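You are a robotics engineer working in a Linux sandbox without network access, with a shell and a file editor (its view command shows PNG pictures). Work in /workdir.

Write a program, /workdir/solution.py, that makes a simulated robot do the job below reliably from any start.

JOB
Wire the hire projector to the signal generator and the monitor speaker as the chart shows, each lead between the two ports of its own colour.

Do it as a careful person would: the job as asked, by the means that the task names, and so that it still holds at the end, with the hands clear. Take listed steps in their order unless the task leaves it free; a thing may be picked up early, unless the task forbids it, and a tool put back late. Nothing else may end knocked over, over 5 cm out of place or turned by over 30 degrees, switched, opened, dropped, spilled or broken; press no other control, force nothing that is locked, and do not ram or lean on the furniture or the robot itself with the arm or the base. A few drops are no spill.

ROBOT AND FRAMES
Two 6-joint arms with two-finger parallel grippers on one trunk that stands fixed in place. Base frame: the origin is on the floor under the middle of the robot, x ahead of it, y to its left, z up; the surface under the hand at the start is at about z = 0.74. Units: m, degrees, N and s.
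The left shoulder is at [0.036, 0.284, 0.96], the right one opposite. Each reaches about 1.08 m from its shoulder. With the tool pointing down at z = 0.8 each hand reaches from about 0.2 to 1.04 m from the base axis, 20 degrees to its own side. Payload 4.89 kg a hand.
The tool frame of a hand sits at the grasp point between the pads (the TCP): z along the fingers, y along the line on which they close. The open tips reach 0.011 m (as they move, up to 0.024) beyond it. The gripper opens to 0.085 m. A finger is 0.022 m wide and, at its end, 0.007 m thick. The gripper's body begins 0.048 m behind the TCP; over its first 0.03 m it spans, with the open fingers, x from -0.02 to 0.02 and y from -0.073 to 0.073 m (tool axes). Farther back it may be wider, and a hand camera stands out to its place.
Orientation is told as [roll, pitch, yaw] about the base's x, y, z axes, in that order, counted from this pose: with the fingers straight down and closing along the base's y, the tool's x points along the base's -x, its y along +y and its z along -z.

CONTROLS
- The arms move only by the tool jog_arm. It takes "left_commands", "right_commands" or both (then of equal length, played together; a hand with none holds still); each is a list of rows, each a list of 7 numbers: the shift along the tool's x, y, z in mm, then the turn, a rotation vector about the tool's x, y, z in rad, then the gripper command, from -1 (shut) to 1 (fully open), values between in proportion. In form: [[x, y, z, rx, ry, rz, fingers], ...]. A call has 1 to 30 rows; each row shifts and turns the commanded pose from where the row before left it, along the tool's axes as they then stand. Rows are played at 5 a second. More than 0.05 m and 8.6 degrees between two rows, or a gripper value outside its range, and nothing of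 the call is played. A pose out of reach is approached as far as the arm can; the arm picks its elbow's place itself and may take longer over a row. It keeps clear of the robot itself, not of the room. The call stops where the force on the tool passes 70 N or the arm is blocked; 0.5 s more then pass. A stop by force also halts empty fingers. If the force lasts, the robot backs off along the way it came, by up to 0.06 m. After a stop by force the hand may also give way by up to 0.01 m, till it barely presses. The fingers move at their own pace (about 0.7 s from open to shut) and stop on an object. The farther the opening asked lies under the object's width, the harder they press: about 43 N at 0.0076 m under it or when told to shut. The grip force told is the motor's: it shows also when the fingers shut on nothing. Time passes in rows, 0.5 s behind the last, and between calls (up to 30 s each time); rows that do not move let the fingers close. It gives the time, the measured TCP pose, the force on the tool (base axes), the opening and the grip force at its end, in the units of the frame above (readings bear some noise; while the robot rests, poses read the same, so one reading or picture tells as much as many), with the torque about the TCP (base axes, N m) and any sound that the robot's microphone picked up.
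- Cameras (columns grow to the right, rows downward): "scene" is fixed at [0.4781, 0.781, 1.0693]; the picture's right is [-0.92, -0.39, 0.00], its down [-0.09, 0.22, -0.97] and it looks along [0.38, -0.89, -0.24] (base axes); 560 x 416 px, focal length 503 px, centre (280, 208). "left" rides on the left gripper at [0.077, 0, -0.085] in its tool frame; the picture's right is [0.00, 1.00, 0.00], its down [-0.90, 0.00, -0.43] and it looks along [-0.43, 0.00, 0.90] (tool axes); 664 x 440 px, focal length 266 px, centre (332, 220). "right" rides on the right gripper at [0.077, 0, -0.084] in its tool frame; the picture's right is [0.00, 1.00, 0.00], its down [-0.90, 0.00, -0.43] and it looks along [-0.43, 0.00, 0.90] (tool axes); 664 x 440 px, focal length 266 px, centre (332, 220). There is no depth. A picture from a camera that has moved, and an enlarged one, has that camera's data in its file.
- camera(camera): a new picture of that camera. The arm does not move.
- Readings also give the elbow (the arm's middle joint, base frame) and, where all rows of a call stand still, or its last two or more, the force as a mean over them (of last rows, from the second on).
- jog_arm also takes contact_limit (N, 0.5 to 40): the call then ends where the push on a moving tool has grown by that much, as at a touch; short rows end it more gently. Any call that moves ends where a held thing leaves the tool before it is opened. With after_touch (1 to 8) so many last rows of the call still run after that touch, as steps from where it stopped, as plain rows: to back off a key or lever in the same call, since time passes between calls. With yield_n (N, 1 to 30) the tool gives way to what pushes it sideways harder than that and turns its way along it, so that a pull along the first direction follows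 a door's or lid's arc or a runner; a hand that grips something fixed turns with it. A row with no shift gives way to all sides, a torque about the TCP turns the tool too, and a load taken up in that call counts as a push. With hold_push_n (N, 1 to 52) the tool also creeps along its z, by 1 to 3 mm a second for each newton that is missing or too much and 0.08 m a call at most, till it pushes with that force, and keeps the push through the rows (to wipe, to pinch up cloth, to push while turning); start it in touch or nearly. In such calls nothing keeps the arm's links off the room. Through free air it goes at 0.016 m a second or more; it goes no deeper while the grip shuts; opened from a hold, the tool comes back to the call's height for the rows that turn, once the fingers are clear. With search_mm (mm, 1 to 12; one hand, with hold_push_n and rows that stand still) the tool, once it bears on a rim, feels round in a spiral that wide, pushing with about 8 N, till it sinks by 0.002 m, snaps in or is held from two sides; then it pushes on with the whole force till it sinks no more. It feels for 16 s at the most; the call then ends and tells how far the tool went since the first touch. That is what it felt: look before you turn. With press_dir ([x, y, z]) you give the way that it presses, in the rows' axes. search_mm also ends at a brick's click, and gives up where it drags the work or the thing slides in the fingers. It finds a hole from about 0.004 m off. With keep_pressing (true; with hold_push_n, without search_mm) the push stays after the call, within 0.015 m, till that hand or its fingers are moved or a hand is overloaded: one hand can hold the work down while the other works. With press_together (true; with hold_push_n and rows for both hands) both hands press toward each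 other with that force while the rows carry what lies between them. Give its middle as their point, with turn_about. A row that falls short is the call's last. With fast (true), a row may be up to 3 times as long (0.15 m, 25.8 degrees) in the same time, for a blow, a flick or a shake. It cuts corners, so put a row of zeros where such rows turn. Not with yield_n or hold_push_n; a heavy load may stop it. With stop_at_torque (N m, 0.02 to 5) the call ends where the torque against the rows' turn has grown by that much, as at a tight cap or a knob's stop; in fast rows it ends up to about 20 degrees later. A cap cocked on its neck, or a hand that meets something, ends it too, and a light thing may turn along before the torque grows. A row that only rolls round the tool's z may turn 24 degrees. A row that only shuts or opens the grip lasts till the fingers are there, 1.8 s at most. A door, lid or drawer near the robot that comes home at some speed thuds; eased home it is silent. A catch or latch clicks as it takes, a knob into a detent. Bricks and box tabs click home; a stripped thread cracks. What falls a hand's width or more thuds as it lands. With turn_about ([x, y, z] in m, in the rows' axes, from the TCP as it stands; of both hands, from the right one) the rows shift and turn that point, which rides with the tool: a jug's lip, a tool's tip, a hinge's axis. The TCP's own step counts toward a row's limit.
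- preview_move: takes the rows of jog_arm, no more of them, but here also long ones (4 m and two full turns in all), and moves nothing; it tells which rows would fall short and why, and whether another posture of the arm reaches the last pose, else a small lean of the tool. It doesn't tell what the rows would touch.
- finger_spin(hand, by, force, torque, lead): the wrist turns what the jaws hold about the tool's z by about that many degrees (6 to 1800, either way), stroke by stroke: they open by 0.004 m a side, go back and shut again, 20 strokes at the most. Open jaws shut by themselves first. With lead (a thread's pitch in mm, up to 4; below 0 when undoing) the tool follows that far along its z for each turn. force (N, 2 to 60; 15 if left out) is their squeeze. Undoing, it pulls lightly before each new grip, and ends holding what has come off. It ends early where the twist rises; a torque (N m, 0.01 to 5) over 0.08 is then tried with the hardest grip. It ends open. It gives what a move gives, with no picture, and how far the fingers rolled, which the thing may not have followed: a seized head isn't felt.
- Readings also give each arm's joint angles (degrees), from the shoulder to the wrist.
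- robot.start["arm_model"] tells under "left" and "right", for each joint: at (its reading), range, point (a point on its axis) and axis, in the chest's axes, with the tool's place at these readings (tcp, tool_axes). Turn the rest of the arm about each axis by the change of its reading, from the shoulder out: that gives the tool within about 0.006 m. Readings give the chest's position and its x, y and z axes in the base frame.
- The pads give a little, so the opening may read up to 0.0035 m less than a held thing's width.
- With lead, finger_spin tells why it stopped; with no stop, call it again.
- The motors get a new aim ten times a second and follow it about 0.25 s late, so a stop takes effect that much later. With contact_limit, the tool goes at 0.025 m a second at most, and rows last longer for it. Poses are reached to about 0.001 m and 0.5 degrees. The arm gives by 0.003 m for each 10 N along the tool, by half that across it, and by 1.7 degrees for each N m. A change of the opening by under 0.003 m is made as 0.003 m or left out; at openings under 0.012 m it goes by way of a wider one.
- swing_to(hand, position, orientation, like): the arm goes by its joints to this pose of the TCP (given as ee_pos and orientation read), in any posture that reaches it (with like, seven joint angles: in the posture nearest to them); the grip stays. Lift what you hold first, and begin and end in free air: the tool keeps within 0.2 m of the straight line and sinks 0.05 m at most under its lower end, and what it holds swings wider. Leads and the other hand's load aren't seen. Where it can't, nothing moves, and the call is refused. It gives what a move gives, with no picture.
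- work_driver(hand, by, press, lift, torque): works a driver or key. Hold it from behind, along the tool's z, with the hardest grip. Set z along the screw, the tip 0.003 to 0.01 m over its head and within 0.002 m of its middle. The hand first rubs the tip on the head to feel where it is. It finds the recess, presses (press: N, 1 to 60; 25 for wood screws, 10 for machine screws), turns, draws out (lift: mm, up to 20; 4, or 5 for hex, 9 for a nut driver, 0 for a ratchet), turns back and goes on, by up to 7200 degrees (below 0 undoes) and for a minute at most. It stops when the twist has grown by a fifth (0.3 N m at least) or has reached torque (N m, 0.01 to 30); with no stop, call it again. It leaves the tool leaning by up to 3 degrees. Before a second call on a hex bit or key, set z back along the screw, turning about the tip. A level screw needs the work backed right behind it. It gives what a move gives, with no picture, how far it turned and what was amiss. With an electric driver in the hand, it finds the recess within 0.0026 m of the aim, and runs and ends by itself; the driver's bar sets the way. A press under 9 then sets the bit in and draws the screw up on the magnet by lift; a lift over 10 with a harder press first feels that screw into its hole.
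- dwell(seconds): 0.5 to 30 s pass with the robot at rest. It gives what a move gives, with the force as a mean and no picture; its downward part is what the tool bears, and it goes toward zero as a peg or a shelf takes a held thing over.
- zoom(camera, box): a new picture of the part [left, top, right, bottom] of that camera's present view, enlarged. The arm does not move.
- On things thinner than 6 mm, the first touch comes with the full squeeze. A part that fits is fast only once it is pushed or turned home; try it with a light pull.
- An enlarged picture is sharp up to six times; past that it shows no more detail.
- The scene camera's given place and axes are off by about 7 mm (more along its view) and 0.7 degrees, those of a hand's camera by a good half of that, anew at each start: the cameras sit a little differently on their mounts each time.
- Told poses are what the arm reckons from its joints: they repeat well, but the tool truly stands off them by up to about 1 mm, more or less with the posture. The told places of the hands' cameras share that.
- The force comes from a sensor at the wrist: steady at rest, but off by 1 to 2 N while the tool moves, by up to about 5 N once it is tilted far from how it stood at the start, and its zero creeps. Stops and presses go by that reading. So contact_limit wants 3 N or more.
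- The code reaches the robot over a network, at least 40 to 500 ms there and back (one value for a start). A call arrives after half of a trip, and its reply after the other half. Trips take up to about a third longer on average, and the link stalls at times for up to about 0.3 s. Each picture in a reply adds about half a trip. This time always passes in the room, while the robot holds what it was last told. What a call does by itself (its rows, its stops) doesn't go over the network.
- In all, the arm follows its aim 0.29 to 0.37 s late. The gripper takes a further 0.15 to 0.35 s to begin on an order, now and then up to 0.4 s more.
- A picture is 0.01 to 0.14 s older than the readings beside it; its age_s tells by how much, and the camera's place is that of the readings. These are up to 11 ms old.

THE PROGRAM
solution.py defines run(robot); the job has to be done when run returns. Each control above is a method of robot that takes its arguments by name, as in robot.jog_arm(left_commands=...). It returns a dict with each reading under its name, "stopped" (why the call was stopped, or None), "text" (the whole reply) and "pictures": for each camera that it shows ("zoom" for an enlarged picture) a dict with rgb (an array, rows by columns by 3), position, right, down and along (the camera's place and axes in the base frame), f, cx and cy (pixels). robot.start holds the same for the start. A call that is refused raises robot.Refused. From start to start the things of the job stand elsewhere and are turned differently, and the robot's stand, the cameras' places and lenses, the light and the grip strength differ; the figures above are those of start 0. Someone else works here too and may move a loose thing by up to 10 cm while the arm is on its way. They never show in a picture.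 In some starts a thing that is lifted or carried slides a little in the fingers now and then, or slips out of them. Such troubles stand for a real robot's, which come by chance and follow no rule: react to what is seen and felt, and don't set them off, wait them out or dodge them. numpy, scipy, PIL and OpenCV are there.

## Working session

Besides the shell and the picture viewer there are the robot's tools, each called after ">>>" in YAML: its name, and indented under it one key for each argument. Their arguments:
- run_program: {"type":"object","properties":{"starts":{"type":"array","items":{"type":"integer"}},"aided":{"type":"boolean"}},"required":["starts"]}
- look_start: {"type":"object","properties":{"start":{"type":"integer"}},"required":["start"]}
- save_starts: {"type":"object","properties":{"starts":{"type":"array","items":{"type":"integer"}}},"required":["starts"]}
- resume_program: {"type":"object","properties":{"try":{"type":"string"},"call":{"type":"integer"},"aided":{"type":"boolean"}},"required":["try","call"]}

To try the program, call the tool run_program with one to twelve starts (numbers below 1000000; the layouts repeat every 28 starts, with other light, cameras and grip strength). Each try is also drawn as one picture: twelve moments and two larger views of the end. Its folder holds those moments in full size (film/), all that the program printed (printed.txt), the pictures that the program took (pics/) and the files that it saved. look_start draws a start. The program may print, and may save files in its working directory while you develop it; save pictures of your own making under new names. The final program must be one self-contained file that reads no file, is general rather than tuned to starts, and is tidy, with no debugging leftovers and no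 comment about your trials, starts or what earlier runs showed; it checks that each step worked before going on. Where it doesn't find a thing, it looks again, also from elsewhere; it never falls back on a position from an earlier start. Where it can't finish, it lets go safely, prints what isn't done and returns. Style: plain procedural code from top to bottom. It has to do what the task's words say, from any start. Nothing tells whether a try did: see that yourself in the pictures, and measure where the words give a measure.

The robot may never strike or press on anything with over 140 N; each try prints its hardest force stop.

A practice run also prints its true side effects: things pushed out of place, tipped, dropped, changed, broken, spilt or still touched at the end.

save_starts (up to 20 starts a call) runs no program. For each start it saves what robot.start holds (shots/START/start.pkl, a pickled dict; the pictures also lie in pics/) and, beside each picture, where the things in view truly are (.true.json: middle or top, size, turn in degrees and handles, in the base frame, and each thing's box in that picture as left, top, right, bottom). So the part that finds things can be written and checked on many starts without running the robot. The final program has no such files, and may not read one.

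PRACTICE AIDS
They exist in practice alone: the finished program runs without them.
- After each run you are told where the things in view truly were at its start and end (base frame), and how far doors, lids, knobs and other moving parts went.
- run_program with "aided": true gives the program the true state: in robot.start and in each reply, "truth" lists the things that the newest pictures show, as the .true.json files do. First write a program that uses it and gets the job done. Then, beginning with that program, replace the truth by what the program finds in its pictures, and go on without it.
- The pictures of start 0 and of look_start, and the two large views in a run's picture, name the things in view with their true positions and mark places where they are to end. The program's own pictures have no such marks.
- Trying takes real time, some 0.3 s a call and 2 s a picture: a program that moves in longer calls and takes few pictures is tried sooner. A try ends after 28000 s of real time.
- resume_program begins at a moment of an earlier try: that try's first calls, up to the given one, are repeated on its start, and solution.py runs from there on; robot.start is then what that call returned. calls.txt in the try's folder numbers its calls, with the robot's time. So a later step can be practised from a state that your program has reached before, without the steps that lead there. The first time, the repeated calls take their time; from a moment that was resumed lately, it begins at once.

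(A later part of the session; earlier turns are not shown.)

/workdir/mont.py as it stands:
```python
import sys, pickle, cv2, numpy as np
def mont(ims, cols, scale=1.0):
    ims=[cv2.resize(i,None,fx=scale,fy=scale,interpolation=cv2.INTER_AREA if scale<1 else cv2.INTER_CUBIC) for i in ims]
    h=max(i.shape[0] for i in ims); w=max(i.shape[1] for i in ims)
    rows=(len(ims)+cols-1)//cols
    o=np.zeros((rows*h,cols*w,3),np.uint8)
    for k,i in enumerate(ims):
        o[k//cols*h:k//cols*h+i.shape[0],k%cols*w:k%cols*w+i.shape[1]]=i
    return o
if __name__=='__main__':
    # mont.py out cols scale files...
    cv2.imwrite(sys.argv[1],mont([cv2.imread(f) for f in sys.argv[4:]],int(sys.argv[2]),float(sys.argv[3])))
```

```bash
cd /workdir; cat src/60_holds.py
```

```text
# ---------------------------------------------------------------- choosing where to grip and where to lay down

def open_ends(colour):
    return [device for device in LEADS[colour] if (device, colour) not in state['seated']]


def depth_under(colour, point):
    """How far a point lies inside the bow in which a lead hangs once both its ends are in."""
    first, second = [port(device, colour)[0] for device in LEADS[colour]]
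    middle = (first + second) / 2
    aside = abs(point[1] - middle[1])
    return min(first[1] - middle[1] + 0.02 - aside, point[0] - middle[0] + 0.17 - 0.8 * max(aside - 0.06, 0))


def is_enclosed(point):
    return any(depth_under(colour, point) > 0 for colour in LEADS if not open_ends(colour))


def grip_back(tilt):
    """How far the TCP stands behind a plug's middle when the tilted pads hold the rear part of its body."""
    return 0.014 + 0.022 * np.sin(tilt) - 0.011 * np.cos(tilt) - 0.004 * np.tan(tilt)


def grip_pose(place, tilt):
    """The tool's pose with its fingertips on the table at a place."""
    height = 0.022 * np.cos(tilt) + 0.011 * abs(np.sin(tilt)) + 0.0014
    return np.array([place[0], place[1], TABLE_Z + height]), tool_axes(place[2], tilt)


def has_room(hand, position, axes):
    """Whether the arm reaches a pose and its gripper stays clear of the cases and the seated plugs."""
    points = [point for x0, x1, half, z0, z1 in GRIPPER
              for point in product(np.linspace(x0, x1, 5), np.linspace(-half, half, 9), np.linspace(z0, z1, 4))]
    points = position + np.array(points) @ axes.T
    for origin, box_axes, low, high in solids():
        local = (points - origin) @ box_axes.T
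        if np.any(np.all((local < high) & (local > [*low[:2], -1]), axis=1)):
            return False
    return spare_reach(hand, position, axes) > 0.008 and spare_reach(hand, np.r_[position[:2], SAFE_Z], axes) > -0.02


def clutter(table, place, along, inner, outer):
    """The area in mm2 that is not bare table in two strips, one on each side of a place."""
    across = np.r_[-span(inner, outer), span(inner, outer)]
    return patch(table, table['any'] + 1 - table['seen'], place, span(*along), across, 1.0).sum()


def is_crossed(table, colour, place, along, half):
    others = sum(table['layers'][other] for other in TINTS if other != colour)
    return patch(table, others, place, span(*along), span(-half, half)).sum() > 12


def lies_free(table, colour, plug):
    """Whether the fingers can come down beside a plug and take nothing else with it."""
    half = PLUG_WIDTH[colour] / 2
    beside = clutter(table, plug, (-0.02, 0.012), half + 0.003, half + 0.013)
    in_front = clutter(table, plug, (0.016, 0.024), half + 0.001, half + 0.005)
    debug('   free?', colour, plug, float(beside), float(in_front))
    return beside + in_front < 15 and not is_crossed(table, colour, plug, (-0.018, 0.024), half + 0.002)


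def trace_cable(table, colour, plug):
    """Places on the cable behind a plug, 5 mm apart from 30 mm on, each heading toward the plug."""
    filled = 0.6 * table['layers'][colour] + 0.4 * table['any'] + 0.35 * (table['framed'] - table['seen'])
    places = [ahead(plug, -0.02)]
    for _ in range(42):
        turns = np.linspace(-0.45, 0.45, 19)
        fits = [patch(table, filled, places[-1] + [0, 0, turn], span(-0.012, -0.002), span(-0.001, 0.001)).mean()
                - 0.1 * abs(turn) for turn in turns]
        if max(fits) < 0.3:
            break
        places.append(ahead(places[-1] + [0, 0, turns[np.argmax(fits)]], -0.005))
    return [np.r_[middle[:2], np.arctan2(*(front - back)[1::-1])]
            for front, middle, back in zip(places, places[2:], places[4:])]


def shows_cable(table, colour, place, length):
    return patch(table, table['layers'][colour], place, span(-length / 2, length / 2), span(-0.002, 0.002)).max(1)


def find_hold(table, colour, plug, hands, tilt):
    """The best way to take a plug: by its body if that lies free, or else by its cable, as near as can be."""
    cable = trace_cable(table, colour, plug)
    options = [(place, CABLE_WIDTH, 0.03 + 0.005 * number) for number, place in enumerate(cable)
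               if number > 1 and not is_enclosed(place) and shows_cable(table, colour, place, 0.02).mean() > 0.5
               and clutter(table, place, (-0.013, 0.013), 0.005, 0.015) < 15
               and not is_crossed(table, colour, place, (-0.013, 0.013), 0.005)]
    if lies_free(table, colour, plug):
        covered = any(shows_cable(table, colour, place, 0.006).min() < 0.3 for place in cable[:24] if is_enclosed(place))
        body = (ahead(plug, -grip_back(tilt)), PLUG_WIDTH[colour], grip_back(tilt))
        options.insert(len(options) if covered else 0, body)
    holds = []
    for place, width, behind in options:
        ways = product((False, True), (0, tilt) if width == CABLE_WIDTH else (tilt,), hands)
        for backward, lean, hand in ways:
            grip = np.r_[place[:2], (place[2] + np.pi * (1 + backward)) % (2 * np.pi) - np.pi]
            if abs(grip[2]) < np.radians(75 if backward else 140) and has_room(hand, *grip_pose(grip, lean)):
                holds.append({'hand': hand, 'colour': colour, 'plug': plug, 'place': grip, 'tilt': lean,
                              'width': width, 'behind': behind, 'backward': backward})
                break
    return holds[3 * max(state['misses'][colour] - 1, 0) % len(holds)] if holds else None


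def laying_place(hold, spot):
    """The place of the hand that lays a plug at a spot; held from the front, the plug is left lying crosswise."""
    if not hold['backward']:
        return ahead(spot, -hold['behind'])
    if hold['behind'] > STIFF_LENGTH:
        return np.r_[ahead(spot, -hold['behind'])[:2], hold['place'][2]]
    return ahead(np.r_[spot[:2], -np.copysign(np.radians(100), spot[2])], hold['behind'])


def free_spot(table, hold, wish, partner):
    """A place for a plug near the wished one: on bare table, in its cable's reach and under no other lead's bow.

    It heads away from the lead's other end, so that the cable doesn't spring when it is let go.
    """
    colour, hand = hold['colour'], hold['hand']
    taken = table['any'] - 0.7 * table['layers'][colour] + 1 - table['seen']
    bows = [other for number, other in enumerate(LEADS) if number < list(LEADS).index(colour) or not open_ends(other)]
    front = state['panels']['projector'][0]
    along, across = span(-0.035, 0.035)[::2], span(-0.03, 0.03)[::2]
    spots = []
    for x, y in product(np.arange(front - 0.225, front - 0.035, 0.01), wish[1] + np.arange(-0.12, 0.121, 0.01)):
        dragged = np.arctan2(hold['plug'][1] - y, max(hold['plug'][0] - x, 0.02))
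        spot = np.array([x, y, dragged if hold['behind'] > STIFF_LENGTH else np.clip(5 * (y - partner[1]), -0.8, 0.8)])
        place = laying_place(hold, spot)
        cost = patch(table, taken, spot, along, across, 1.0).sum() / 8
        cost += patch(table, taken, (x, y, 0), along, span(*sorted([0, wish[1] - y]))[::2], 1.0).sum() / 16
        cost += patch(table, taken, place, along / 3, across / 2, 1.0).sum() / 24
        cost += 100 * np.linalg.norm(spot[:2] - wish[:2]) + 5000 * max(front - 0.275 - place[0], 0)
        cost += 1000 * max([0] + [depth_under(other, ahead(spot, 0.035)) for other in bows])
        cost += 500 * max(np.linalg.norm(ahead(spot, -0.025)[:2] - partner[:2]) - EASY_SPAN + 0.02, 0)
        if len(open_ends(colour)) == 2:
            cost += 500 * max(0.05 - (y - partner[1]) * np.sign(wish[1] - partner[1]), 0)
        elif np.linalg.norm(place[:2] - partner[:2]) > CABLE_LENGTH - hold['behind'] - 0.06:
            continue
        spots.append((cost, spot))
    for cost, spot in sorted(spots, key=lambda pair: pair[0]):
        if has_room(hand, *grip_pose(ahead(laying_place(hold, spot), 0.03), hold['tilt'])):
            debug('   spot', spot, 'wish', wish, float(cost))
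            return spot
    raise Trouble('there is no room to lay the %s plug' % colour)
```

```bash
cd /workdir; cat src/70_handle.py
```

```text
# ---------------------------------------------------------------- handling a lead

def check_held(hold):
    gap = reading(hold['hand'], 'finger_gap')
    if not hold['width'] - 0.0032 < gap < hold['width'] + 0.0032:
        raise Trouble('the fingers stand %.1f mm apart on the %s lead' % (1000 * gap, hold['colour']))


def take(robot, hold):
    """Grip a lead at the chosen place, with the fingertips just above the table."""
    hand, colour = hold['hand'], hold['colour']
    position, axes = grip_pose(hold['place'], hold['tilt'])
    state[hand]['opening'] = hold['width'] + 0.011
    come_over(robot, hand, position + 0.07 * UP, axes)
    if hold['width'] > CABLE_WIDTH:
        table = table_map(hand, look(robot, hand, np.r_[hold['plug'][:2], TABLE_Z], 2))
        shifts = product((-0.004, 0, 0.004), (-0.004, 0, 0.004), [0])
        score, plug = fit_plug(table, colour, [hold['plug'] + shift for shift in shifts])
        debug('   hover', float(score), seen_from(hold['plug'], plug) * 1000, float(np.degrees(plug[2] - hold['plug'][2])))
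        if score < 0.4 or np.linalg.norm((plug - hold['plug']) / [0.008, 0.008, 0.3]) > 1:
            raise Trouble('the %s plug is no longer where it was seen' % colour)
        position[:2] += (plug - hold['plug'])[:2]
    move(robot, hand, position + 0.014 * UP, axes)
    move(robot, hand, position - 0.004 * UP, axes, step=0.002, contact_limit=3)
    debug('   touch', (pose(hand)[0] - position) * 1000)
    if pose(hand)[0][2] > position[2] + 0.0028:
        raise Trouble('the fingers came down on something beside the %s lead' % colour)
    move(robot, hand, pose(hand)[0] + 0.0008 * UP)
    set_opening(robot, hand, 0)
    hold['height'] = pose(hand)[0][2]
    debug('   shut', float(reading(hand, 'finger_gap')) * 1000, float(reading(hand, 'gripper_force')), float(hold['height'] * 1000))
    check_held(hold)


def carry(robot, hold, path, **options):
    stopped = travel(robot, hold['hand'], path, step=0.025, **options)
    if stopped:
        raise Trouble('carrying the %s lead ended early: %s' % (hold['colour'], stopped))
    check_held(hold)


def let_go(robot, hand):
    """Open the fingers a little and draw them away along their length."""
    set_opening(robot, hand, min(float(reading(hand, 'finger_gap')) + 0.008, OPEN))
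    position, axes = pose(hand)
    move(robot, hand, position - 0.06 * axes[:, 2])


def way_out(hand, height):
    """The start of a path that lifts a held lead to a height and takes it back from the cases."""
    position, axes = pose(hand)
    clear = state['panels']['projector'][0] - 0.065 - 0.035 * abs(axes[0, 1])
    return [(position + 0.02 * UP, axes), (np.r_[min(position[0], clear), position[1], height], axes)]


def lay_down(robot, hold, spot):
    """Draw a held lead out from under others, carry it to a spot and lay it there."""
    hand = hold['hand']
    position, axes = pose(hand)
    by_cable = hold['width'] == CABLE_WIDTH
    draw = (-1 if hold['backward'] else 1) * (by_cable and hold['behind'] < STIFF_LENGTH)
    if draw:
        position = position - draw * 0.05 * heading(hold['place'][2]) + 0.003 * UP
        carry(robot, hold, [(position, axes)], contact_limit=5)
    place = laying_place(hold, spot)
    goal, goal_axes = grip_pose(place, hold['tilt'])
    goal[2] = hold['height'] + 0.001
    lift = 0.07 if is_enclosed(position) else 0.035
    path = [(goal + draw * 0.03 * heading(place[2]) + lift * UP, goal_axes), (goal + 0.008 * UP, goal_axes)]
    careful = {'contact_limit': 5} if by_cable or is_enclosed(position) else {}
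    carry(robot, hold, way_out(hand, goal[2] + lift) + path, **careful)
    move(robot, hand, goal, step=0.002, contact_limit=3)
    let_go(robot, hand)


def give_up(robot, hand):
    """Lay down whatever the hand still holds, clear of the panels, and lift the hand."""
    position, axes = pose(hand)
    if state[hand]['opening'] == 0 and reading(hand, 'finger_gap') > 0.001 and position[2] > TABLE_Z + 0.035:
        front = state['panels']['projector'][0]
        back = np.array([min(position[0], front - 0.06), position[1], position[2]])
        clear = np.array([front - 0.21, position[1], TABLE_Z + 0.095])
        travel(robot, hand, [(back, axes), (np.r_[back[:2], clear[2]], axes), (clear, axes)], step=0.02, contact_limit=8)
        move(robot, hand, np.r_[pose(hand)[0][:2], TABLE_Z + 0.027], step=0.004, contact_limit=3)
    if position[2] < TABLE_Z + 0.11:
        let_go(robot, hand)


# ---------------------------------------------------------------- plugging in

def seat_pose(device, colour, grip_height=TABLE_Z + 0.0265):
    """The tool's pose with the held plug home in its port."""
    middle, inward = port(device, colour)
    position = middle - inward * (PLUG_HALF_LENGTH + grip_back(TILT[device]))
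    position[2] = grip_height + PORT_HEIGHT - PLUG_RADIUS + 0.0001
    return position, tool_axes(state['panels'][device][2], TILT[device])


def bring_to_port(robot, hold, device):
    """Carry a held plug before its port, sight the port between the fingers and line up with it."""
    hand, colour = hold['hand'], hold['colour']
    home, axes = seat_pose(device, colour, hold['height'])
    middle, inward = port(device, colour)
    before = home - 0.04 * inward
    carry(robot, hold, way_out(hand, home[2] + 0.028) + [(before + 0.028 * UP, axes), (before, axes)])
    view = look(robot, hand, middle, 3)
    hole = find_hole(view, middle, inward, colour, 0.013)
    if hole is None:
        raise Trouble('the %s port of the %s does not show where it was' % (colour, device))
    shift = on_plane(view, project(view, hole), middle, UP) - middle
    debug('   hole', shift * 1000, 'aim', state[hand]['aim'] * 1000)
    state['panels'][device][:2] += shift[:2]
    home += shift + state[hand]['aim'] * np.cross(UP, inward)
    return home, axes


def is_caught(robot, hand, inward):
    """Whether the held plug's pin sits in a hole, so that it can't go sideways."""
    position = pose(hand)[0]
    caught = move(robot, hand, position + 0.005 * np.cross(UP, inward), step=0.001, contact_limit=4)
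    debug('   probe', bool(caught), (pose(hand)[0] - position) * 1000)
    move(robot, hand, position)
    return bool(caught)


def feel_for_hole(robot, hold, inward, idle, width):
    """Feel round on the panel with the pin; then take the load off and stand the tool as it was."""
    hand = hold['hand']
    position, axes = pose(hand)
    tip = (inward * (hold['behind'] + PLUG_HALF_LENGTH + PIN_LENGTH[hold['colour']]) - PIN_DROP * UP) @ axes
    play(robot, hand, [np.zeros(6)] * 2, hold_push_n=8, search_mm=width, press_dir=list(map(float, inward @ axes)))
    debug('   search', (pose(hand)[0] + pose(hand)[1] @ tip - position - axes @ tip) * 1000, reading(hand, 'force') - idle, reading(hand, 'orientation'), state['sounds'])
    nudge(robot, hand, GIVE * (reading(hand, 'force') - idle))
    position, now_axes = pose(hand)
    move(robot, hand, position + (now_axes - axes) @ tip, axes)


def push_home(robot, hand, inward, idle, limit):
    """Push in short steps, giving way to the sides and rocking a plug that sticks, until it has snapped home.

    Fingers that ride up have lost their hold on the plug, so that ends the push too.
    """
    across = np.cross(UP, inward)
    rocking = [0.0015 * step for side in (across, UP) for step in (side, 0 * side, -2 * side, 0 * side, side)]
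    trace = []
    origin = pose(hand)[0]
    for _ in range(16):
        load = reading(hand, 'force') - idle
        push, snapped = -load @ inward, 'snap' in state['sounds']
        trace.append('%.1f^%.1f:%.0f,%.0f,%.0f%s' % ((pose(hand)[0] - origin) @ inward * 1000, (pose(hand)[0] - origin)[2] * 1000, push, load[1], load[2], '*' * snapped))
        if push > limit or pose(hand)[0][2] > origin[2] + 0.00005 * limit:
            break
        step = 0.002 * inward + 0.7 * GIVE * (load + push * inward)
        if nudge(robot, hand, step, *(rocking if push > GRIP_PUSH + 3 and not snapped else [])) or snapped:
            break
    debug('   push', ' '.join(trace), reading(hand, 'force') - idle)
    nudge(robot, hand, 0.9 * GIVE * (reading(hand, 'force') - idle))
    return 'snap' in state['sounds']


def insert(robot, hold, home, axes, inward):
    """Get a held plug's pin into the hole and push it as far as the grip allows; give the force without a load."""
    hand, colour = hold['hand'], hold['colour']
    for _ in range(2):
        move(robot, hand, home - (PIN_LENGTH[colour] + 0.006) * inward, axes)
    idle = reading(hand, 'force')
    move(robot, hand, home + 0.005 * inward, step=0.002, contact_limit=4)
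    debug('   met', (pose(hand)[0] - home) * 1000, reading(hand, 'force') - idle)
    for width in (0, 5, 9, 9):
        if width:
            feel_for_hole(robot, hold, inward, idle, width)
            check_held(hold)
        if is_caught(robot, hand, inward):
            if push_home(robot, hand, inward, idle, GRIP_PUSH):
                return idle
            nudge(robot, hand, -0.002 * inward)
            if is_caught(robot, hand, inward):
                return idle
    raise Trouble('the %s plug does not find its hole' % colour)


def push_from_behind(robot, hold, home, axes, inward, idle):
    """Push a plug that sits in its port by its shoulders, which takes more force than the grip can give."""
    hand = hold['hand']
    set_opening(robot, hand, hold['width'] + 0.008)
    for _ in range(2):
        move(robot, hand, home - 0.0015 * UP - 0.044 * inward, axes)
        debug('      at', (pose(hand)[0] - home) * 1000)
    set_opening(robot, hand, 0.006 + 0.18 * hold['width'])
    debug('      at', (pose(hand)[0] - home) * 1000)
    met = move(robot, hand, pose(hand)[0] + 0.034 * inward, step=0.002, contact_limit=5)
    debug('   behind', (pose(hand)[0] - home) * 1000, float(reading(hand, 'finger_gap')) * 1000)
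    if not met:
        raise Trouble('the %s plug was not felt in its port' % hold['colour'])
    push_home(robot, hand, inward, idle, SHOULDER_PUSH)
    nudge(robot, hand, -0.004 * inward)


def is_fast(robot, hold, home, axes, inward):
    """From behind a plug in its port, grip it again and try it with a pull, which draws it out if it isn't home."""
    hand = hold['hand']
    grip = home + ((pose(hand)[0] - home) @ inward + 0.026) * inward
    set_opening(robot, hand, hold['width'] + 0.008)
    move(robot, hand, grip, axes, step=0.004, contact_limit=8)
    set_opening(robot, hand, 0)
    check_held(hold)
    fast = move(robot, hand, grip - 0.014 * inward, step=0.002, contact_limit=10)
    debug('   pull', bool(fast), (grip - home) * 1000, (pose(hand)[0] - home) * 1000, reading(hand, 'force'))
    if fast:
        move(robot, hand, grip)
    return bool(fast)


def plug_in(robot, hold, device):
    """Bring a held plug to its port and push it until it snaps home."""
    hand, colour = hold['hand'], hold['colour']
    home, axes = bring_to_port(robot, hold, device)
    inward = port(device, colour)[1]
    across = np.cross(UP, inward)
    state['sounds'].discard('snap')
    for _ in range(3):
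        idle = insert(robot, hold, home, axes, inward)
        debug('   home', colour, device, hand, state['sounds'], (pose(hand)[0] - home) * 1000, reading(hand, 'orientation'))
        aside = (pose(hand)[0] - home) @ across
        state[hand]['aim'] += 0.6 * np.clip(aside, -0.0015, 0.0015)
        home = home + aside * across
        if 'snap' not in state['sounds']:
            push_from_behind(robot, hold, home, axes, inward, idle)
        if 'snap' in state['sounds'] or is_fast(robot, hold, home, axes, inward):
            state['seated'].add((device, colour))
            let_go(robot, hand)
            return
    raise Trouble('the %s plug does not snap into the %s' % (colour, device))
```

```bash
cd /workdir; cat src/80_main.py; cat src/dbg.py src/dbg_end.py
```

```text
# ---------------------------------------------------------------- the job

def look_for_plugs(robot, hand, spot):
    """Map the table around a spot and bring the lists of loose plugs up to date with it."""
    table = look_down(robot, hand, spot)
    for colour in filter(open_ends, LEADS):
        found = find_plugs(table, colour)
        unseen = [(score, plug) for score, plug in state['loose'][colour]
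                  if patch(table, table['seen'], plug, span(-0.04, 0.03), span(-0.015, 0.015)).min() < 0.5
                  and all(np.linalg.norm(seen_from(other, plug)) > 0.03 for _, other in found)]
        state['loose'][colour] = sorted(found + unseen, key=lambda pair: -pair[0])
    return table


def scan(robot, colours):
    """Look over the table, and then farther around, until the loose plugs of some leads have all been seen."""
    corner = port('generator', 'green')[0][:2]
    usual = [(-0.08, -0.72), (-0.08, -0.48), (-0.08, -0.24), (-0.08, 0.0)]
    wider = [(-0.17, 0.12), (-0.17, -0.12), (-0.17, -0.36), (-0.17, -0.6), (-0.17, -0.84), (-0.05, -0.9), (0.06, -0.78),
             (-0.05, -0.6), (-0.05, -0.36), (-0.05, -0.12), (-0.05, 0.18), (0.06, 0.16)]
    for number, offset in enumerate(usual + wider):
        least = 0.6 if number < len(usual) else 0.5
        if all(sum(score > least for score, _ in state['loose'][colour]) >= len(open_ends(colour)) for colour in colours):
            break
        look_for_plugs(robot, nearer_hand(corner + offset), corner + offset)
    state['sought'].update(colours)
    debug('scan', number, colours, {c: [np.r_[s, p].round(2).tolist() for s, p in state['loose'][c]] for c in colours})


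def inspect(robot):
    """Find each device again, look down on it and keep as seated only the plugs that stand in their ports."""
    for device, ports in PANELS.items():
        follow_panel(robot, device)
        colours = [colour for colour in ports if (device, colour) in state['seated']]
        if not colours:
            continue
        spot = np.mean([port(device, colour)[0] for colour in ports], axis=0) - [0.04, 0, 0]
        state['seated'] -= {(device, colour) for colour in colours}
        table = look_down(robot, nearer_hand(spot), spot)
        for colour in colours:
            middle, inward = port(device, colour)
            body = on_plane(table['view'], project(table['view'], middle - 0.02 * inward), UP * (TABLE_Z + PLUG_RADIUS), UP)
            place = np.r_[body[:2], state['panels'][device][2]]
            shows = patch(table, table['layers'][colour], place, span(-0.005, 0.005), span(-0.004, 0.004)).mean()
            debug('inspect', device, colour, float(shows), (patch(table, table['layers'][colour], place, span(-0.03, 0.03)[::2], span(-0.006, 0.006)).mean(1) * 9.9).astype(int))
            if shows > 0.4:
                state['seated'].add((device, colour))
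    state['sounds'].clear()


def loose_plugs(colour):
    return [plug for _, plug in state['loose'][colour][:len(open_ends(colour))]]


def lies_under(colour, plug):
    return max(depth_under(colour, ahead(plug, distance)) for distance in (-0.015, 0.025)) > 0


def plan(colour, making_way_for):
    """The moves open to a lead, the best first: which plug, with which hands, and into its port or else to a spot."""
    ends, plugs = open_ends(colour), loose_plugs(colour)
    if len(plugs) < len(ends):
        return []
    if len(ends) == 2:
        forward = heading(0) + heading(plugs[0][2]) + heading(plugs[1][2])
        plugs.sort(key=lambda plug: -plug[:2] @ np.cross(UP, forward)[:2])
        partners = [ahead(plug, -0.025) for plug in plugs[::-1]]
    else:
        middle, inward = port(next(device for device in LEADS[colour] if device not in ends), colour)
        partners = [middle - 0.04 * inward]
    steps = []
    for plug, device, partner in zip(plugs, ends, partners):
        middle, inward = port(device, colour)
        side = 1 if device == LEADS[colour][0] else -1
        hands = [hand for hand in sorted(SIDE, key=lambda h: -SIDE[h] * (plug[1] + middle[1]))
                 if spare_reach(hand, *seat_pose(device, colour)) > 0.015
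                 and spare_reach(hand, *grip_pose(plug, TILT[device])) > 0.012]
        if len(ends) == 2:
            spread = side * (middle[1] - partner[1]) > (0.1 if partner[0] > middle[0] - 0.2 else -0.015)
            direct = hands and spread and np.linalg.norm((middle - 0.04 * inward - partner)[:2]) < EASY_SPAN
        else:
            direct = hands and not making_way_for
        apart = side * ((plug if direct or making_way_for else middle)[1] - partner[1])
        wish = np.array([middle[0] - 0.205, partner[1] + side * np.clip(apart, 0.07 if len(ends) == 2 else 0.11, 0.21)])
        if plug[0] > middle[0]:
            wish[1] = plug[1] + np.copysign(0.02, plug[1] - middle[1])
        if not making_way_for or lies_under(making_way_for, plug):
            steps.append({'plug': plug, 'device': device, 'direct': direct, 'wish': wish, 'partner': partner,
                          'hands': hands if direct else sorted(SIDE, key=lambda h: -SIDE[h] * (plug[1] + wish[1])),
                          'rank': (not direct, side * (plug[1] - middle[1]))})
    return sorted(steps, key=lambda step: step['rank'])


def find_step(robot, colour, making_way_for, choice):
    """Look at the plug that is to be moved next; give the move and the way to hold the plug, or None."""
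    table = looked = None
    for looks in range(5):
        if len(loose_plugs(colour)) < len(open_ends(colour)) and colour not in state['sought']:
            scan(robot, [colour])
            looked = None
        steps = plan(colour, making_way_for)
        if choice >= len(steps) or looks == 4:
            return None
        step = steps[choice]
        if looked is not None and np.linalg.norm(looked - step['plug'][:2]) < 0.04:
            break
        looked = step['plug'][:2]
        table = look_for_plugs(robot, step['hands'][0], looked)
    wanted = colour, step['plug'], step['hands'], TILT[step['device']]
    hold = find_hold(table, *wanted) or find_hold(look_down(robot, step['hands'][0], looked - [0.15, 0], 1.4), *wanted)
    debug('step', colour, making_way_for, choice, (step['plug'], step['device'], bool(step['direct'])), hold and (hold['hand'], hold['width'], hold['behind'], hold['backward']))
    return hold and (step, hold)


def advance(robot, colour, making_way_for=None):
    """Make one move with a lead, on its own way or out of another's; tell whether there was one to make."""
    found = find_step(robot, colour, making_way_for, 0) or find_step(robot, colour, making_way_for, 1)
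    if not found:
        return False
    step, hold = found
    state['moves'][colour] += 1
    state['misses'][colour] += 1
    state['sought'].clear()
    state['loose'][colour] = [pair for pair in state['loose'][colour] if pair[1] is not step['plug']]
    if step['direct'] and hold['width'] > CABLE_WIDTH and not hold['backward']:
        take(robot, hold)
        plug_in(robot, hold, step['device'])
    else:
        table = look_down(robot, hold['hand'], step['wish'] + [0.02, 0], 1.6)
        spot = free_spot(table, hold, step['wish'], step['partner'])
        take(robot, hold)
        lay_down(robot, hold, spot)
        state['loose'][colour].insert(0, (0.6, spot))
        look_for_plugs(robot, hold['hand'], spot[:2] + [0.04, 0])
    state['misses'][colour] = 0
    if 'pop' in state['sounds']:
        raise Trouble('a plug was heard to pop out')
    return True


def waiting():
    return [colour for colour in LEADS if open_ends(colour) and state['moves'][colour] < 12]


def make_move(robot):
    """Move on with the first lead that allows it, after getting other plugs out from under its bow."""
    for colour in waiting():
        later = waiting()[waiting().index(colour) + 1:]
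        if any(advance(robot, other, colour) for other in later) or advance(robot, colour):
            return True
    return False


def wire_up(robot):
    """Work through the leads; look over everything again whenever that ends, well or not."""
    idle_rounds = 0
    while waiting() and idle_rounds < 2:
        moves = sum(state['moves'].values())
        try:
            state['loose'] = {colour: [] for colour in LEADS}
            scan(robot, waiting())
            while make_move(robot):
                pass
        except Trouble as trouble:
            debug('TROUBLE', trouble)
            print('Looking again, because', trouble)
            for hand in SIDE:
                give_up(robot, hand)
        inspect(robot)
        idle_rounds = 0 if sum(state['moves'].values()) > moves else idle_rounds + 1


def run(robot):
    prepare(robot)
    try:
        for hand, other in (('left', 'right'), ('right', 'left')):
            park(robot, other)
            survey(robot, hand)
        wire_up(robot)
    except (Trouble, robot.Refused) as trouble:
        print('Stopping, because', trouble)
        for hand in SIDE:
            give_up(robot, hand)
    for hand in SIDE:
        park(robot, hand)
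    missing = ['%s lead to the %s' % (colour, device) for colour in LEADS for device in LEADS[colour]
               if (device, colour) not in state['seated']]
    print('Not done: ' + ', '.join(missing) if missing else 'All six leads are plugged in at both ends.')
np.set_printoptions(precision=4, suppress=True, linewidth=200, legacy='1.25')
LOG = []
PICS = [0]


def debug(*words):
    text = ' '.join('%.4g' % w if isinstance(w, float) else str(w) for w in words)
    LOG.append('[%.0f p%d] %s' % (state['reply']['time_s'], PICS[0], text))
    open('log.txt', 'a').write(LOG[-1] + '\n')


def say(tag, hand):
    r = state['reply']
    extra = [l[:110] for l in r['text'].split('\n') if not l.startswith(('left', 'right', 'chest', 'time_s'))]
    debug(tag, r[hand + '_ee_pos'], r[hand + '_orientation'], 'F', r[hand + '_force'], 'gap', r[hand + '_finger_gap'], extra or '')




class Watched:
    def __init__(self, robot):
        self.robot, self.start, self.Refused = robot, robot.start, robot.Refused
    def __getattr__(self, name):
        def call(**kw):
            reply = getattr(self.robot, name)(**kw)
            if name in ('zoom', 'camera'):
                PICS[0] += 1
            if reply.get('stopped') and 'as was asked' not in reply['stopped'] and 'it sank' not in reply['stopped']:
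                debug('STOP', reply['stopped'][:140])
            if 'heard' in reply.get('text', '') and (name != 'jog_arm' or 'snap' not in reply['text']):
                debug('HEARD', name, re.findall('heard.*', reply['text']))
            if reply.get('time_s', 0) > 1900:
                raise SystemExit('too long')
            return reply
        return call


_run = run
def run(robot):
    _run(Watched(robot))
```

```bash
cd /workdir; cat st.sh lg.sh ed.py show.py; sh st.sh 019_start42 200; grep -n "164\|STOP\|TROUBLE" runs/019_start42/log.txt | tail -30
```

```text
sh lg.sh runs/$1 200 | grep -v -e inspect -e ' probe' -e ' met ' -e ' hole ' | grep -v 'push.*\*' | grep -v "home.*snap" | grep -v 'follow.* 1.0 ' | sed 's/(//g;s/)//g;s/None//;s/False/F/g;s/True/T/g' | cut -c1-${2:-130}
grep -v -e survey -e ' scan ' -e 'free?' -e hover -e touch -e ' shut' -e 'spot' $1/log.txt | sed 's/np.float64//g;s/np.float32//g;s/array//g;s/stopped in row [0-9]* ([a-z]* hand)://g;s/  */ /g' | python -c "
import sys,re
for l in sys.stdin:
    print(re.sub(r'-?\d+\.\d{2,}', lambda m: ('%.3f' if abs(float(m.group()))<1 and 'step' in l else '%.1f') % float(m.group()), l.rstrip())[:${2:-150}])"
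def sub(f, a, b):
    s = open('src/' + f).read(); assert s.count(a) == 1, (f, a, s.count(a)); open('src/' + f, 'w').write(s.replace(a, b))
def func(f, name, text):
    """replace the top-level function called name"""
    s = open('src/' + f).read(); a = s.index('def %s(' % name)
    import re
    m = re.search(r'\n\n\n+(?=\S)|\n(?=# -----)', s[a:]); b = a + m.start() if m else len(s.rstrip('\n'))
    open('src/' + f, 'w').write(s[:a] + text.strip('\n') + s[b:])
import sys, glob, cv2
from mont import mont
# show.py cols scale run:k,k,a-b  (k-th picture that the program took)
def pics(d): return sorted([f for f in glob.glob('runs/%s/pics/*.png' % d) if not f.split('/')[-1].startswith('000_')], key=lambda f: int(f.split('/')[-1].split('_')[0]))
if __name__ == '__main__':
    ims = []
    for a in sys.argv[3:]:
        d, ns = a.split(':'); fs = pics(d)
        for part in ns.split(','):
            lo, hi = (part.split('-') * 2)[:2]
            for n in range(int(lo), min(int(hi), len(fs)) + 1):
                im = cv2.resize(cv2.imread(fs[n - 1]), (664, 440))[::-1, ::-1].copy(); cv2.putText(im, '%s p%d' % (d.split('start')[1], n), (5, 30), 0, 1, (0, 255, 255), 2); ims.append(im)
    cv2.imwrite('v/a.png', mont(ims, int(sys.argv[1]), float(sys.argv[2])))
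[81 p25] step green black 0 [ 0.831, 0.061, -0.415 ], 'generator', F 'left', 0.012, 0.008, F
[106 p29] step green black 0 [0.781, 0.009, 0.240 ], 'projector', T 'left', 0.012, 0.008, F
[138 p32] step black  0 [ 0.760 , 0.134, -0.347], 'projector', T 'left', 0.021, 0.008, F
[170 p35] step black  0 [0.792, 0.196, 0.221], 'generator', T 'left', 0.004, 0.2, F
[208 p38] step blue black 0 [0.770, 0.118, 1.4], 'projector', T 'left', 0.004, 0.090, F
[240 p41] step black  0 [0.694, 0.227, 0.529], 'generator', T 'left', 0.004, 0.065, F
[271 p44] step blue black 0 [0.711 , 0.134, 0.521], 'projector', T 'left', 0.012, 0.008, F
[271 p44] HEARD jog_arm ['heard: thud']
[324 p50] step black  0 [0.712, 0.153, 0.107], 'generator', T 'left', 0.004, 0.055, F
[357 p53] step black  0 [0.782, 0.136, 0.484], 'generator', T 'left', 0.021, 0.008, F
[388 p56] step blue  0 [0.751, 0.253, 1.0], 'generator', T 'left', 0.012, 0.008, F
[424 p60] step green  0 [0.732, 0.152, 1.3], 'generator', T 'left', 0.004, 0.085, F
[453 p63] step green  0 [0.678, 0.098, 1.0], 'generator', T 'left', 0.012, 0.008, F
[493 p66] step red  0 [ 0.781, -0.098, 0.236 ], 'generator', F 'right', 0.012, 0.008, F
[519 p70] step red  0 [ 0.793, -0.154, -0.001], 'projector', T 'right', 0.012, 0.008, F
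[557 p73] step red  0 [0.673, 0.059, 1.2 ], 'generator', T 'left', 0.012, 0.008, F
[596 p76] step white  0 [ 0.773, -0.235, -0.065], 'generator', F 'right', 0.012, 0.008, F
[621 p80] step white  0 [ 0.783, -0.294, -0.063], 'projector', T 'right', 0.012, 0.008, F
[658 p83] step white  0 [ 0.673, -0.055, 1.2], 'generator', T 'left', 0.012, 0.008, F
[720 p90] step orange  0 [ 0.750, -0.003, 0.866], 'projector', T 'right', 0.004, 0.060, F
[750 p93] step orange  0 [ 0.678, -0.083 , 0.751], 'projector', T 'right', 0.012, 0.008, F
[783 p96] step orange  0 [ 0.712, -0.314, -1.0], 'speaker', T 'right', 0.012, 0.011, F
[819 p99] follow generator 0.9 [-0. -0. 0.] 0.7
[829 p101] follow projector 0.9 [ 1.6 -0.7 0. ] 0
[834 p103] follow speaker 0.5 [ 7.4 -0.7 0. ] 0
[841 p106] step orange  0 [ 0.866, -0.313, -0.001], 'speaker', T 'right', 0.004, 0.040, F
[854 p107] TROUBLE carrying the orange lead ended early: the force on the tool changed by as much as was asked; the commanded pose now lies on the row's line, as far along as the tool got
[864 p108] follow generator 0.9 [-0. -0. 0.] 0.7
[872 p110] follow projector 0.9 [-0. -0. 0.] 0
[878 p112] follow speaker 0.6 [-0. -0. 0.] 0
[882 p114] step orange  0 [ 0.867, -0.314, -0. ], 'speaker', T 'right', 0.004, 0.040, F
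[896 p115] TROUBLE carrying the orange lead ended early: the force on the tool changed by as much as was asked; the commanded pose now lies on the row's line, as far along as the tool got
[905 p116] follow generator 0.9 [-0. -0.7 0. ] 0
[914 p118] follow projector 0.9 [-0. -0. 0.] 0
[919 p120] follow speaker 0.6 [-0.7 -0. 0. ] -3.4
[923 p122] step orange  0 [ 0.866, -0.314 , -0.000], 'speaker', T 'right', 0.004, 0.055, F
[935 p123] TROUBLE carrying the orange lead ended early: the force on the tool changed by as much as was asked; the commanded pose now lies on the row's line, as far along as the tool got
[944 p124] follow generator 0.9 [0.7 0.7 0. ] 0
[953 p126] follow projector 0.9 [-0. -0. 0.] 0
[958 p128] follow speaker 0.5 [ 0.7 -0. 0. ] 0
[962 p130] step orange  0 [ 0.865, -0.314, 0.001 ], 'speaker', T 'right', 0.004, 0.070, F
[974 p131] TROUBLE carrying the orange lead ended early: the force on the tool changed by as much as was asked; the commanded pose now lies on the row's line, as far along as the tool got
[983 p132] follow generator 0.9 [-0.7 -0.7 0. ] 0
[992 p134] follow projector 0.9 [-0. -0. 0.] 0
[997 p136] follow speaker 0.5 [-0. -0. 0.] 0
[997 p136] follow speaker 0.5 [ 52. -90.4 0. ] 0
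[1037 p149] step orange  0 [ 0.865, -0.314, -0.050], 'speaker', T 'right', 0.004, 0.085, F
[1050 p150] TROUBLE carrying the orange lead ended early: the force on the tool changed by as much as was asked; the commanded pose now lies on the row's line, as far along as the tool got
[1062 p151] follow generator 0.9 [0.7 0.7 0. ] 0
[1072 p153] follow projector 0.9 [-0.7 -0. 0. ] 0
[1076 p155] follow speaker 0.4 [-3. 10.6 0. ] 0
[1076 p155] follow speaker 0.6 [50.4 10. 0. ] 2.8
[1097 p160] step orange  0 [ 0.865, -0.310, 0.026], 'speaker', T 'right', 0.004, 0.1, F
[1110 p161] TROUBLE carrying the orange lead ended early: the force on the tool changed by as much as was asked; the commanded pose now lies on the row's line, as far along as the tool got
[1124 p162] follow generator 0.9 [-0.7 -0. 0. ] 0
[1132 p164] follow projector 0.9 [ 0.7 -0. 0. ] 0
[1138 p166] follow speaker 0.7 [9.7 0.7 0. ] 0
[1145 p169] step orange  0 [ 0.864, -0.311 , 0.001], 'speaker', T 'right', 0.004, 0.110, F
[1158 p170] TROUBLE carrying the orange lead ended early: the force on the tool changed by as much as was asked; the commanded pose now lies on the row's line, as far along as the tool got
[1171 p171] follow generator 0.9 [-0. -0.7 0. ] 0
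[1182 p173] follow projector 0.9 [-0. -0. 0.] 0
[1187 p175] follow speaker 0.6 [ 2.3 -1.4 0. ] 0
[1191 p177] step orange  0 [ 0.865, -0.313, -0.045 ], 'speaker', T 'right', 0.004, 0.050, F
[1202 p178] HEARD jog_arm ['heard: pop']
[1216 p179] TROUBLE a plug was heard to pop out
[1222 p180] follow generator 0.9 [0.7 0.7 0. ] 0.7
[1231 p182] follow projector 0.9 [-0. -0. 0.] 0
[1236 p184] follow speaker 0.7 [-0.7 1.4 0. ] 0
[1240 p186] step orange  0 [ 0.777, -0.327, -0.552], 'speaker', T 'right', 0.012, 0.011, F
[1250 p187] STOP the force on the tool passed its limit at 164 N the readings are from after the stop; the commanded pose i
[1253 p187] TROUBLE carrying the orange lead ended early: the force on the tool passed its limit at 164 N the readings are from after the stop; the commanded pose is now the measured one
[1274 p188] follow generator 0.9 [-0.7 -0. 0. ] 0
[1283 p190] follow projector 0.9 [-0. -0. 0.] 0
[1288 p192] follow speaker 0.6 [-0. 0.7 0. ] 0
28:[164 p34]    push 0.0^0.0:-4,-2,0 0.2^0.2:4,1,1 0.9^0.2:6,0,2 1.6^0.3:11,1,3 3.7^0.3:9,-0,1 6.2^0.2:9,0,1* [-16.    0.9   1.4]
84:[426 p61]    spot [0.6753 0.0849 0.867 ] wish [0.6753 0.1649] 8.689
196:[854 p107] TROUBLE carrying the orange lead ended early: stopped in row 1 (right hand): the force on the tool changed by as much as was asked; the commanded pose now lies on the row's line, as far along as the tool got
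217:[896 p115] TROUBLE carrying the orange lead ended early: stopped in row 1 (right hand): the force on the tool changed by as much as was asked; the commanded pose now lies on the row's line, as far along as the tool got
238:[935 p123] TROUBLE carrying the orange lead ended early: stopped in row 1 (right hand): the force on the tool changed by as much as was asked; the commanded pose now lies on the row's line, as far along as the tool got
259:[974 p131] TROUBLE carrying the orange lead ended early: stopped in row 1 (right hand): the force on the tool changed by as much as was asked; the commanded pose now lies on the row's line, as far along as the tool got
281:[1050 p150] TROUBLE carrying the orange lead ended early: stopped in row 3 (right hand): the force on the tool changed by as much as was asked; the commanded pose now lies on the row's line, as far along as the tool got
303:[1110 p161] TROUBLE carrying the orange lead ended early: stopped in row 3 (right hand): the force on the tool changed by as much as was asked; the commanded pose now lies on the row's line, as far along as the tool got
310:[1132 p164] follow projector 0.8848 [ 0.7 -0.   0. ] 0
324:[1158 p170] TROUBLE carrying the orange lead ended early: stopped in row 3 (right hand): the force on the tool changed by as much as was asked; the commanded pose now lies on the row's line, as far along as the tool got
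346:[1216 p179] TROUBLE a plug was heard to pop out
367:[1250 p187] STOP stopped in row 10 (right hand): the force on the tool passed its limit at 164 N (the readings are from after the stop); the commanded pose i
368:[1253 p187] TROUBLE carrying the orange lead ended early: stopped in row 10 (right hand): the force on the tool passed its limit at 164 N (the readings are from after the stop); the commanded pose is now the measured one
```

```bash
cd /workdir; sed -n 160,196p runs/019_start42/log.txt | cut -c1-260; sed -n 355,372p runs/019_start42/log.txt | cut -c1-260; python show.py 3 0.75 019_start42:98,103,104,105,106,186,187,192,193
```

```text
[764 p95]    hole [-0.4642  0.0685  0.    ] aim -0.05253
[768 p95]    met [-7.9611 -0.1504  0.    ] [ 3.   0.8 -1.3]
[770 p95]    probe True [-0.3  0.8  0.1]
[778 p95]    push 0.0^0.0:-3,1,-1 0.3^0.2:3,1,1 2.2^0.4:6,0,1 3.5^0.4:8,-0,1 4.3^0.1:11,-0,1 6.3^0.1:10,0,1 8.4^0.2:9,0,1* [-13.9  -0.4   1.5]
[778 p95]    home orange projector right {'snap', 'thud'} [0.2389 0.0496 0.1   ] [ -0.2 -14.8   0.2]
[783 p96]    free? orange [ 0.7121 -0.3139 -1.0271] 0 0
[783 p96] step orange None 0 (array([ 0.7121, -0.3139, -1.0271]), 'speaker', True) ('right', 0.012, 0.011118291372364851, False)
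[787 p97]    hover 0.7809 [2.5752 0.7234] 0.7583
[791 p97]    touch [0.3147 0.0992 0.1279]
[793 p97]    shut 12.2 40.4 766.8
[797 p98]    hole [-0.5622  0.1168  0.    ] aim -0.02264
[801 p98]    met [-2.7565  0.2252  0.2   ] [ 2.7 -0.3 -0.4]
[803 p98]    probe True [-0.6  0.2 -0.3]
[810 p98]    push 0.0^0.0:-0,-1,-1 0.2^0.2:3,-0,1 2.0^0.2:6,-1,1 3.0^0.3:8,0,-1 4.8^0.0:9,-2,-0 6.4^0.2:10,0,-1* [-13.3  -0.8  -0.2]
[811 p98]    home orange speaker right {'snap', 'thud'} [ 4.2435  0.0252 -0.    ] [  0.  -23.8   0.3]
[819 p99] follow generator 0.8878 [-0. -0.  0.] 0.6875
[822 p100] inspect generator green 0.9741 [3 3 3 3 3 3 3 2 2 3 8 7 6 8 9 9 9 9 1 0 0 0 0 0 0 0 0 0 0 0 0]
[822 p100] inspect generator blue 1 [3 3 3 3 3 3 4 5 6 8 9 9 9 9 9 9 9 9 5 0 0 0 0 0 0 0 0 0 0 0 0]
[822 p100] inspect generator red 0.9837 [3 3 3 3 3 4 5 5 5 7 8 6 7 8 8 8 9 9 0 0 0 0 0 0 0 0 0 0 0 0 0]
[822 p100] inspect generator black 0.9998 [1 1 1 2 2 3 4 4 5 8 9 9 9 9 9 9 9 9 4 0 0 0 0 0 0 0 0 0 0 0 0]
[822 p100] inspect generator white 0.9346 [4 4 4 4 4 6 6 7 8 9 9 9 9 9 9 9 9 9 0 0 0 0 0 0 0 0 0 0 0 0 0]
[829 p101] follow projector 0.8855 [ 1.6 -0.7  0. ] 0
[831 p102] inspect projector green 0.8194 [3 3 3 3 3 4 4 4 3 3 6 7 8 7 8 8 9 3 0 0 0 0 0 0 0 0 0 0 0 0 0]
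[831 p102] inspect projector blue 0.8545 [3 3 3 3 3 3 4 5 5 7 9 9 9 8 9 9 9 3 0 0 0 0 0 0 0 0 0 0 0 0 0]
[831 p102] inspect projector red 0.851 [3 3 3 3 3 4 4 5 5 7 9 9 9 9 9 9 9 3 0 0 0 0 0 0 0 0 0 0 0 0 0]
[831 p102] inspect projector black 0.862 [1 1 1 1 1 3 4 4 4 6 8 9 9 9 9 9 9 5 0 0 0 0 0 0 0 0 0 0 0 0 0]
[831 p102] inspect projector white 0.8699 [3 3 3 3 3 5 5 6 7 8 9 9 9 9 9 9 9 5 0 0 0 0 0 0 0 0 0 0 0 0 0]
[831 p102] inspect projector orange 0.8739 [4 4 3 3 3 4 4 3 3 6 7 8 9 9 9 9 9 5 0 0 0 0 0 0 0 0 0 0 0 0 0]
[834 p103] follow speaker 0.5015 [ 7.4 -0.7  0. ] 0
[836 p104] inspect speaker orange 0.3479 [3 3 2 1 1 2 6 6 3 3 3 3 3 4 4 4 4 4 0 0 0 0 0 0 0 0 0 0 0 0 0]
[838 p105] scan 1 ['orange'] {'orange': [[0.69, 0.87, -0.3, -0.03]]}
[841 p106]    free? orange [ 0.8657 -0.3133 -0.0007] 0.02591 90
[841 p106] step orange None 0 (array([ 0.8657, -0.3133, -0.0007]), 'speaker', True) ('right', 0.004, 0.04, False)
[844 p107]    spot [ 0.6855 -0.3133 -0.7405] wish [ 0.6807 -0.3133] 0.4806
[851 p107]    touch [-0.3385 -0.0405  0.4279]
[853 p107]    shut 2.4 39.1 767
[854 p107] TROUBLE carrying the orange lead ended early: stopped in row 1 (right hand): the force on the tool changed by as much as was asked; the commanded pose now lies on the row's line, as far along as the tool got
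[1233 p183] inspect projector blue 0.7788 [3 3 3 3 3 3 4 4 5 6 8 8 8 8 8 8 8 0 0 0 0 0 0 0 0 0 0 0 0 0 0]
[1233 p183] inspect projector red 0.8485 [3 3 3 3 3 3 4 4 4 6 8 8 8 8 8 8 8 5 0 0 0 0 0 0 0 0 0 0 0 0 0]
[1233 p183] inspect projector black 0.878 [1 0 0 0 0 3 5 5 5 6 8 9 9 9 9 9 9 6 0 0 0 0 0 0 0 0 0 0 0 0 0]
[1233 p183] inspect projector white 0.886 [3 3 3 3 3 4 5 6 6 8 9 9 9 9 9 9 9 7 0 0 0 0 0 0 0 0 0 0 0 0 0]
[1233 p183] inspect projector orange 0.8642 [3 3 3 3 4 3 5 6 6 8 9 9 9 9 9 8 8 6 0 0 0 0 0 0 0 0 0 0 0 0 0]
[1236 p184] follow speaker 0.6715 [-0.7  1.4  0. ] 0
[1238 p185] scan 1 ['orange'] {'orange': [[0.79, 0.78, -0.33, -0.54]]}
[1240 p186]    free? orange [ 0.7773 -0.3273 -0.5518] 0 0
[1240 p186] step orange None 0 (array([ 0.7773, -0.3273, -0.5518]), 'speaker', True) ('right', 0.012, 0.011118291372364851, False)
[1244 p187]    hover 0.7362 [3.6016 1.1539] 2.351
[1248 p187]    touch [0.2004 0.1496 0.0279]
[1250 p187]    shut 12.2 40.5 767.1
[1250 p187] STOP stopped in row 10 (right hand): the force on the tool passed its limit at 164 N (the readings are from after the stop); the commanded pose i
[1253 p187] TROUBLE carrying the orange lead ended early: stopped in row 10 (right hand): the force on the tool passed its limit at 164 N (the readings are from after the stop); the commanded pose is now the measured one
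[1274 p188] follow generator 0.8912 [-0.7 -0.   0. ] 0
[1276 p189] inspect generator green 0.9892 [3 3 3 3 3 2 1 2 4 5 7 9 9 9 9 9 9 9 2 0 0 0 0 0 0 0 0 0 0 0 0]
[1276 p189] inspect generator blue 1 [3 3 3 2 3 3 4 5 6 7 9 9 9 9 9 9 9 9 2 0 0 0 0 0 0 0 0 0 0 0 0]
[1276 p189] inspect generator red 0.9951 [3 3 3 3 3 3 4 3 4 8 9 9 9 9 9 9 9 9 1 0 0 0 0 0 0 0 0 0 0 0 0]
```

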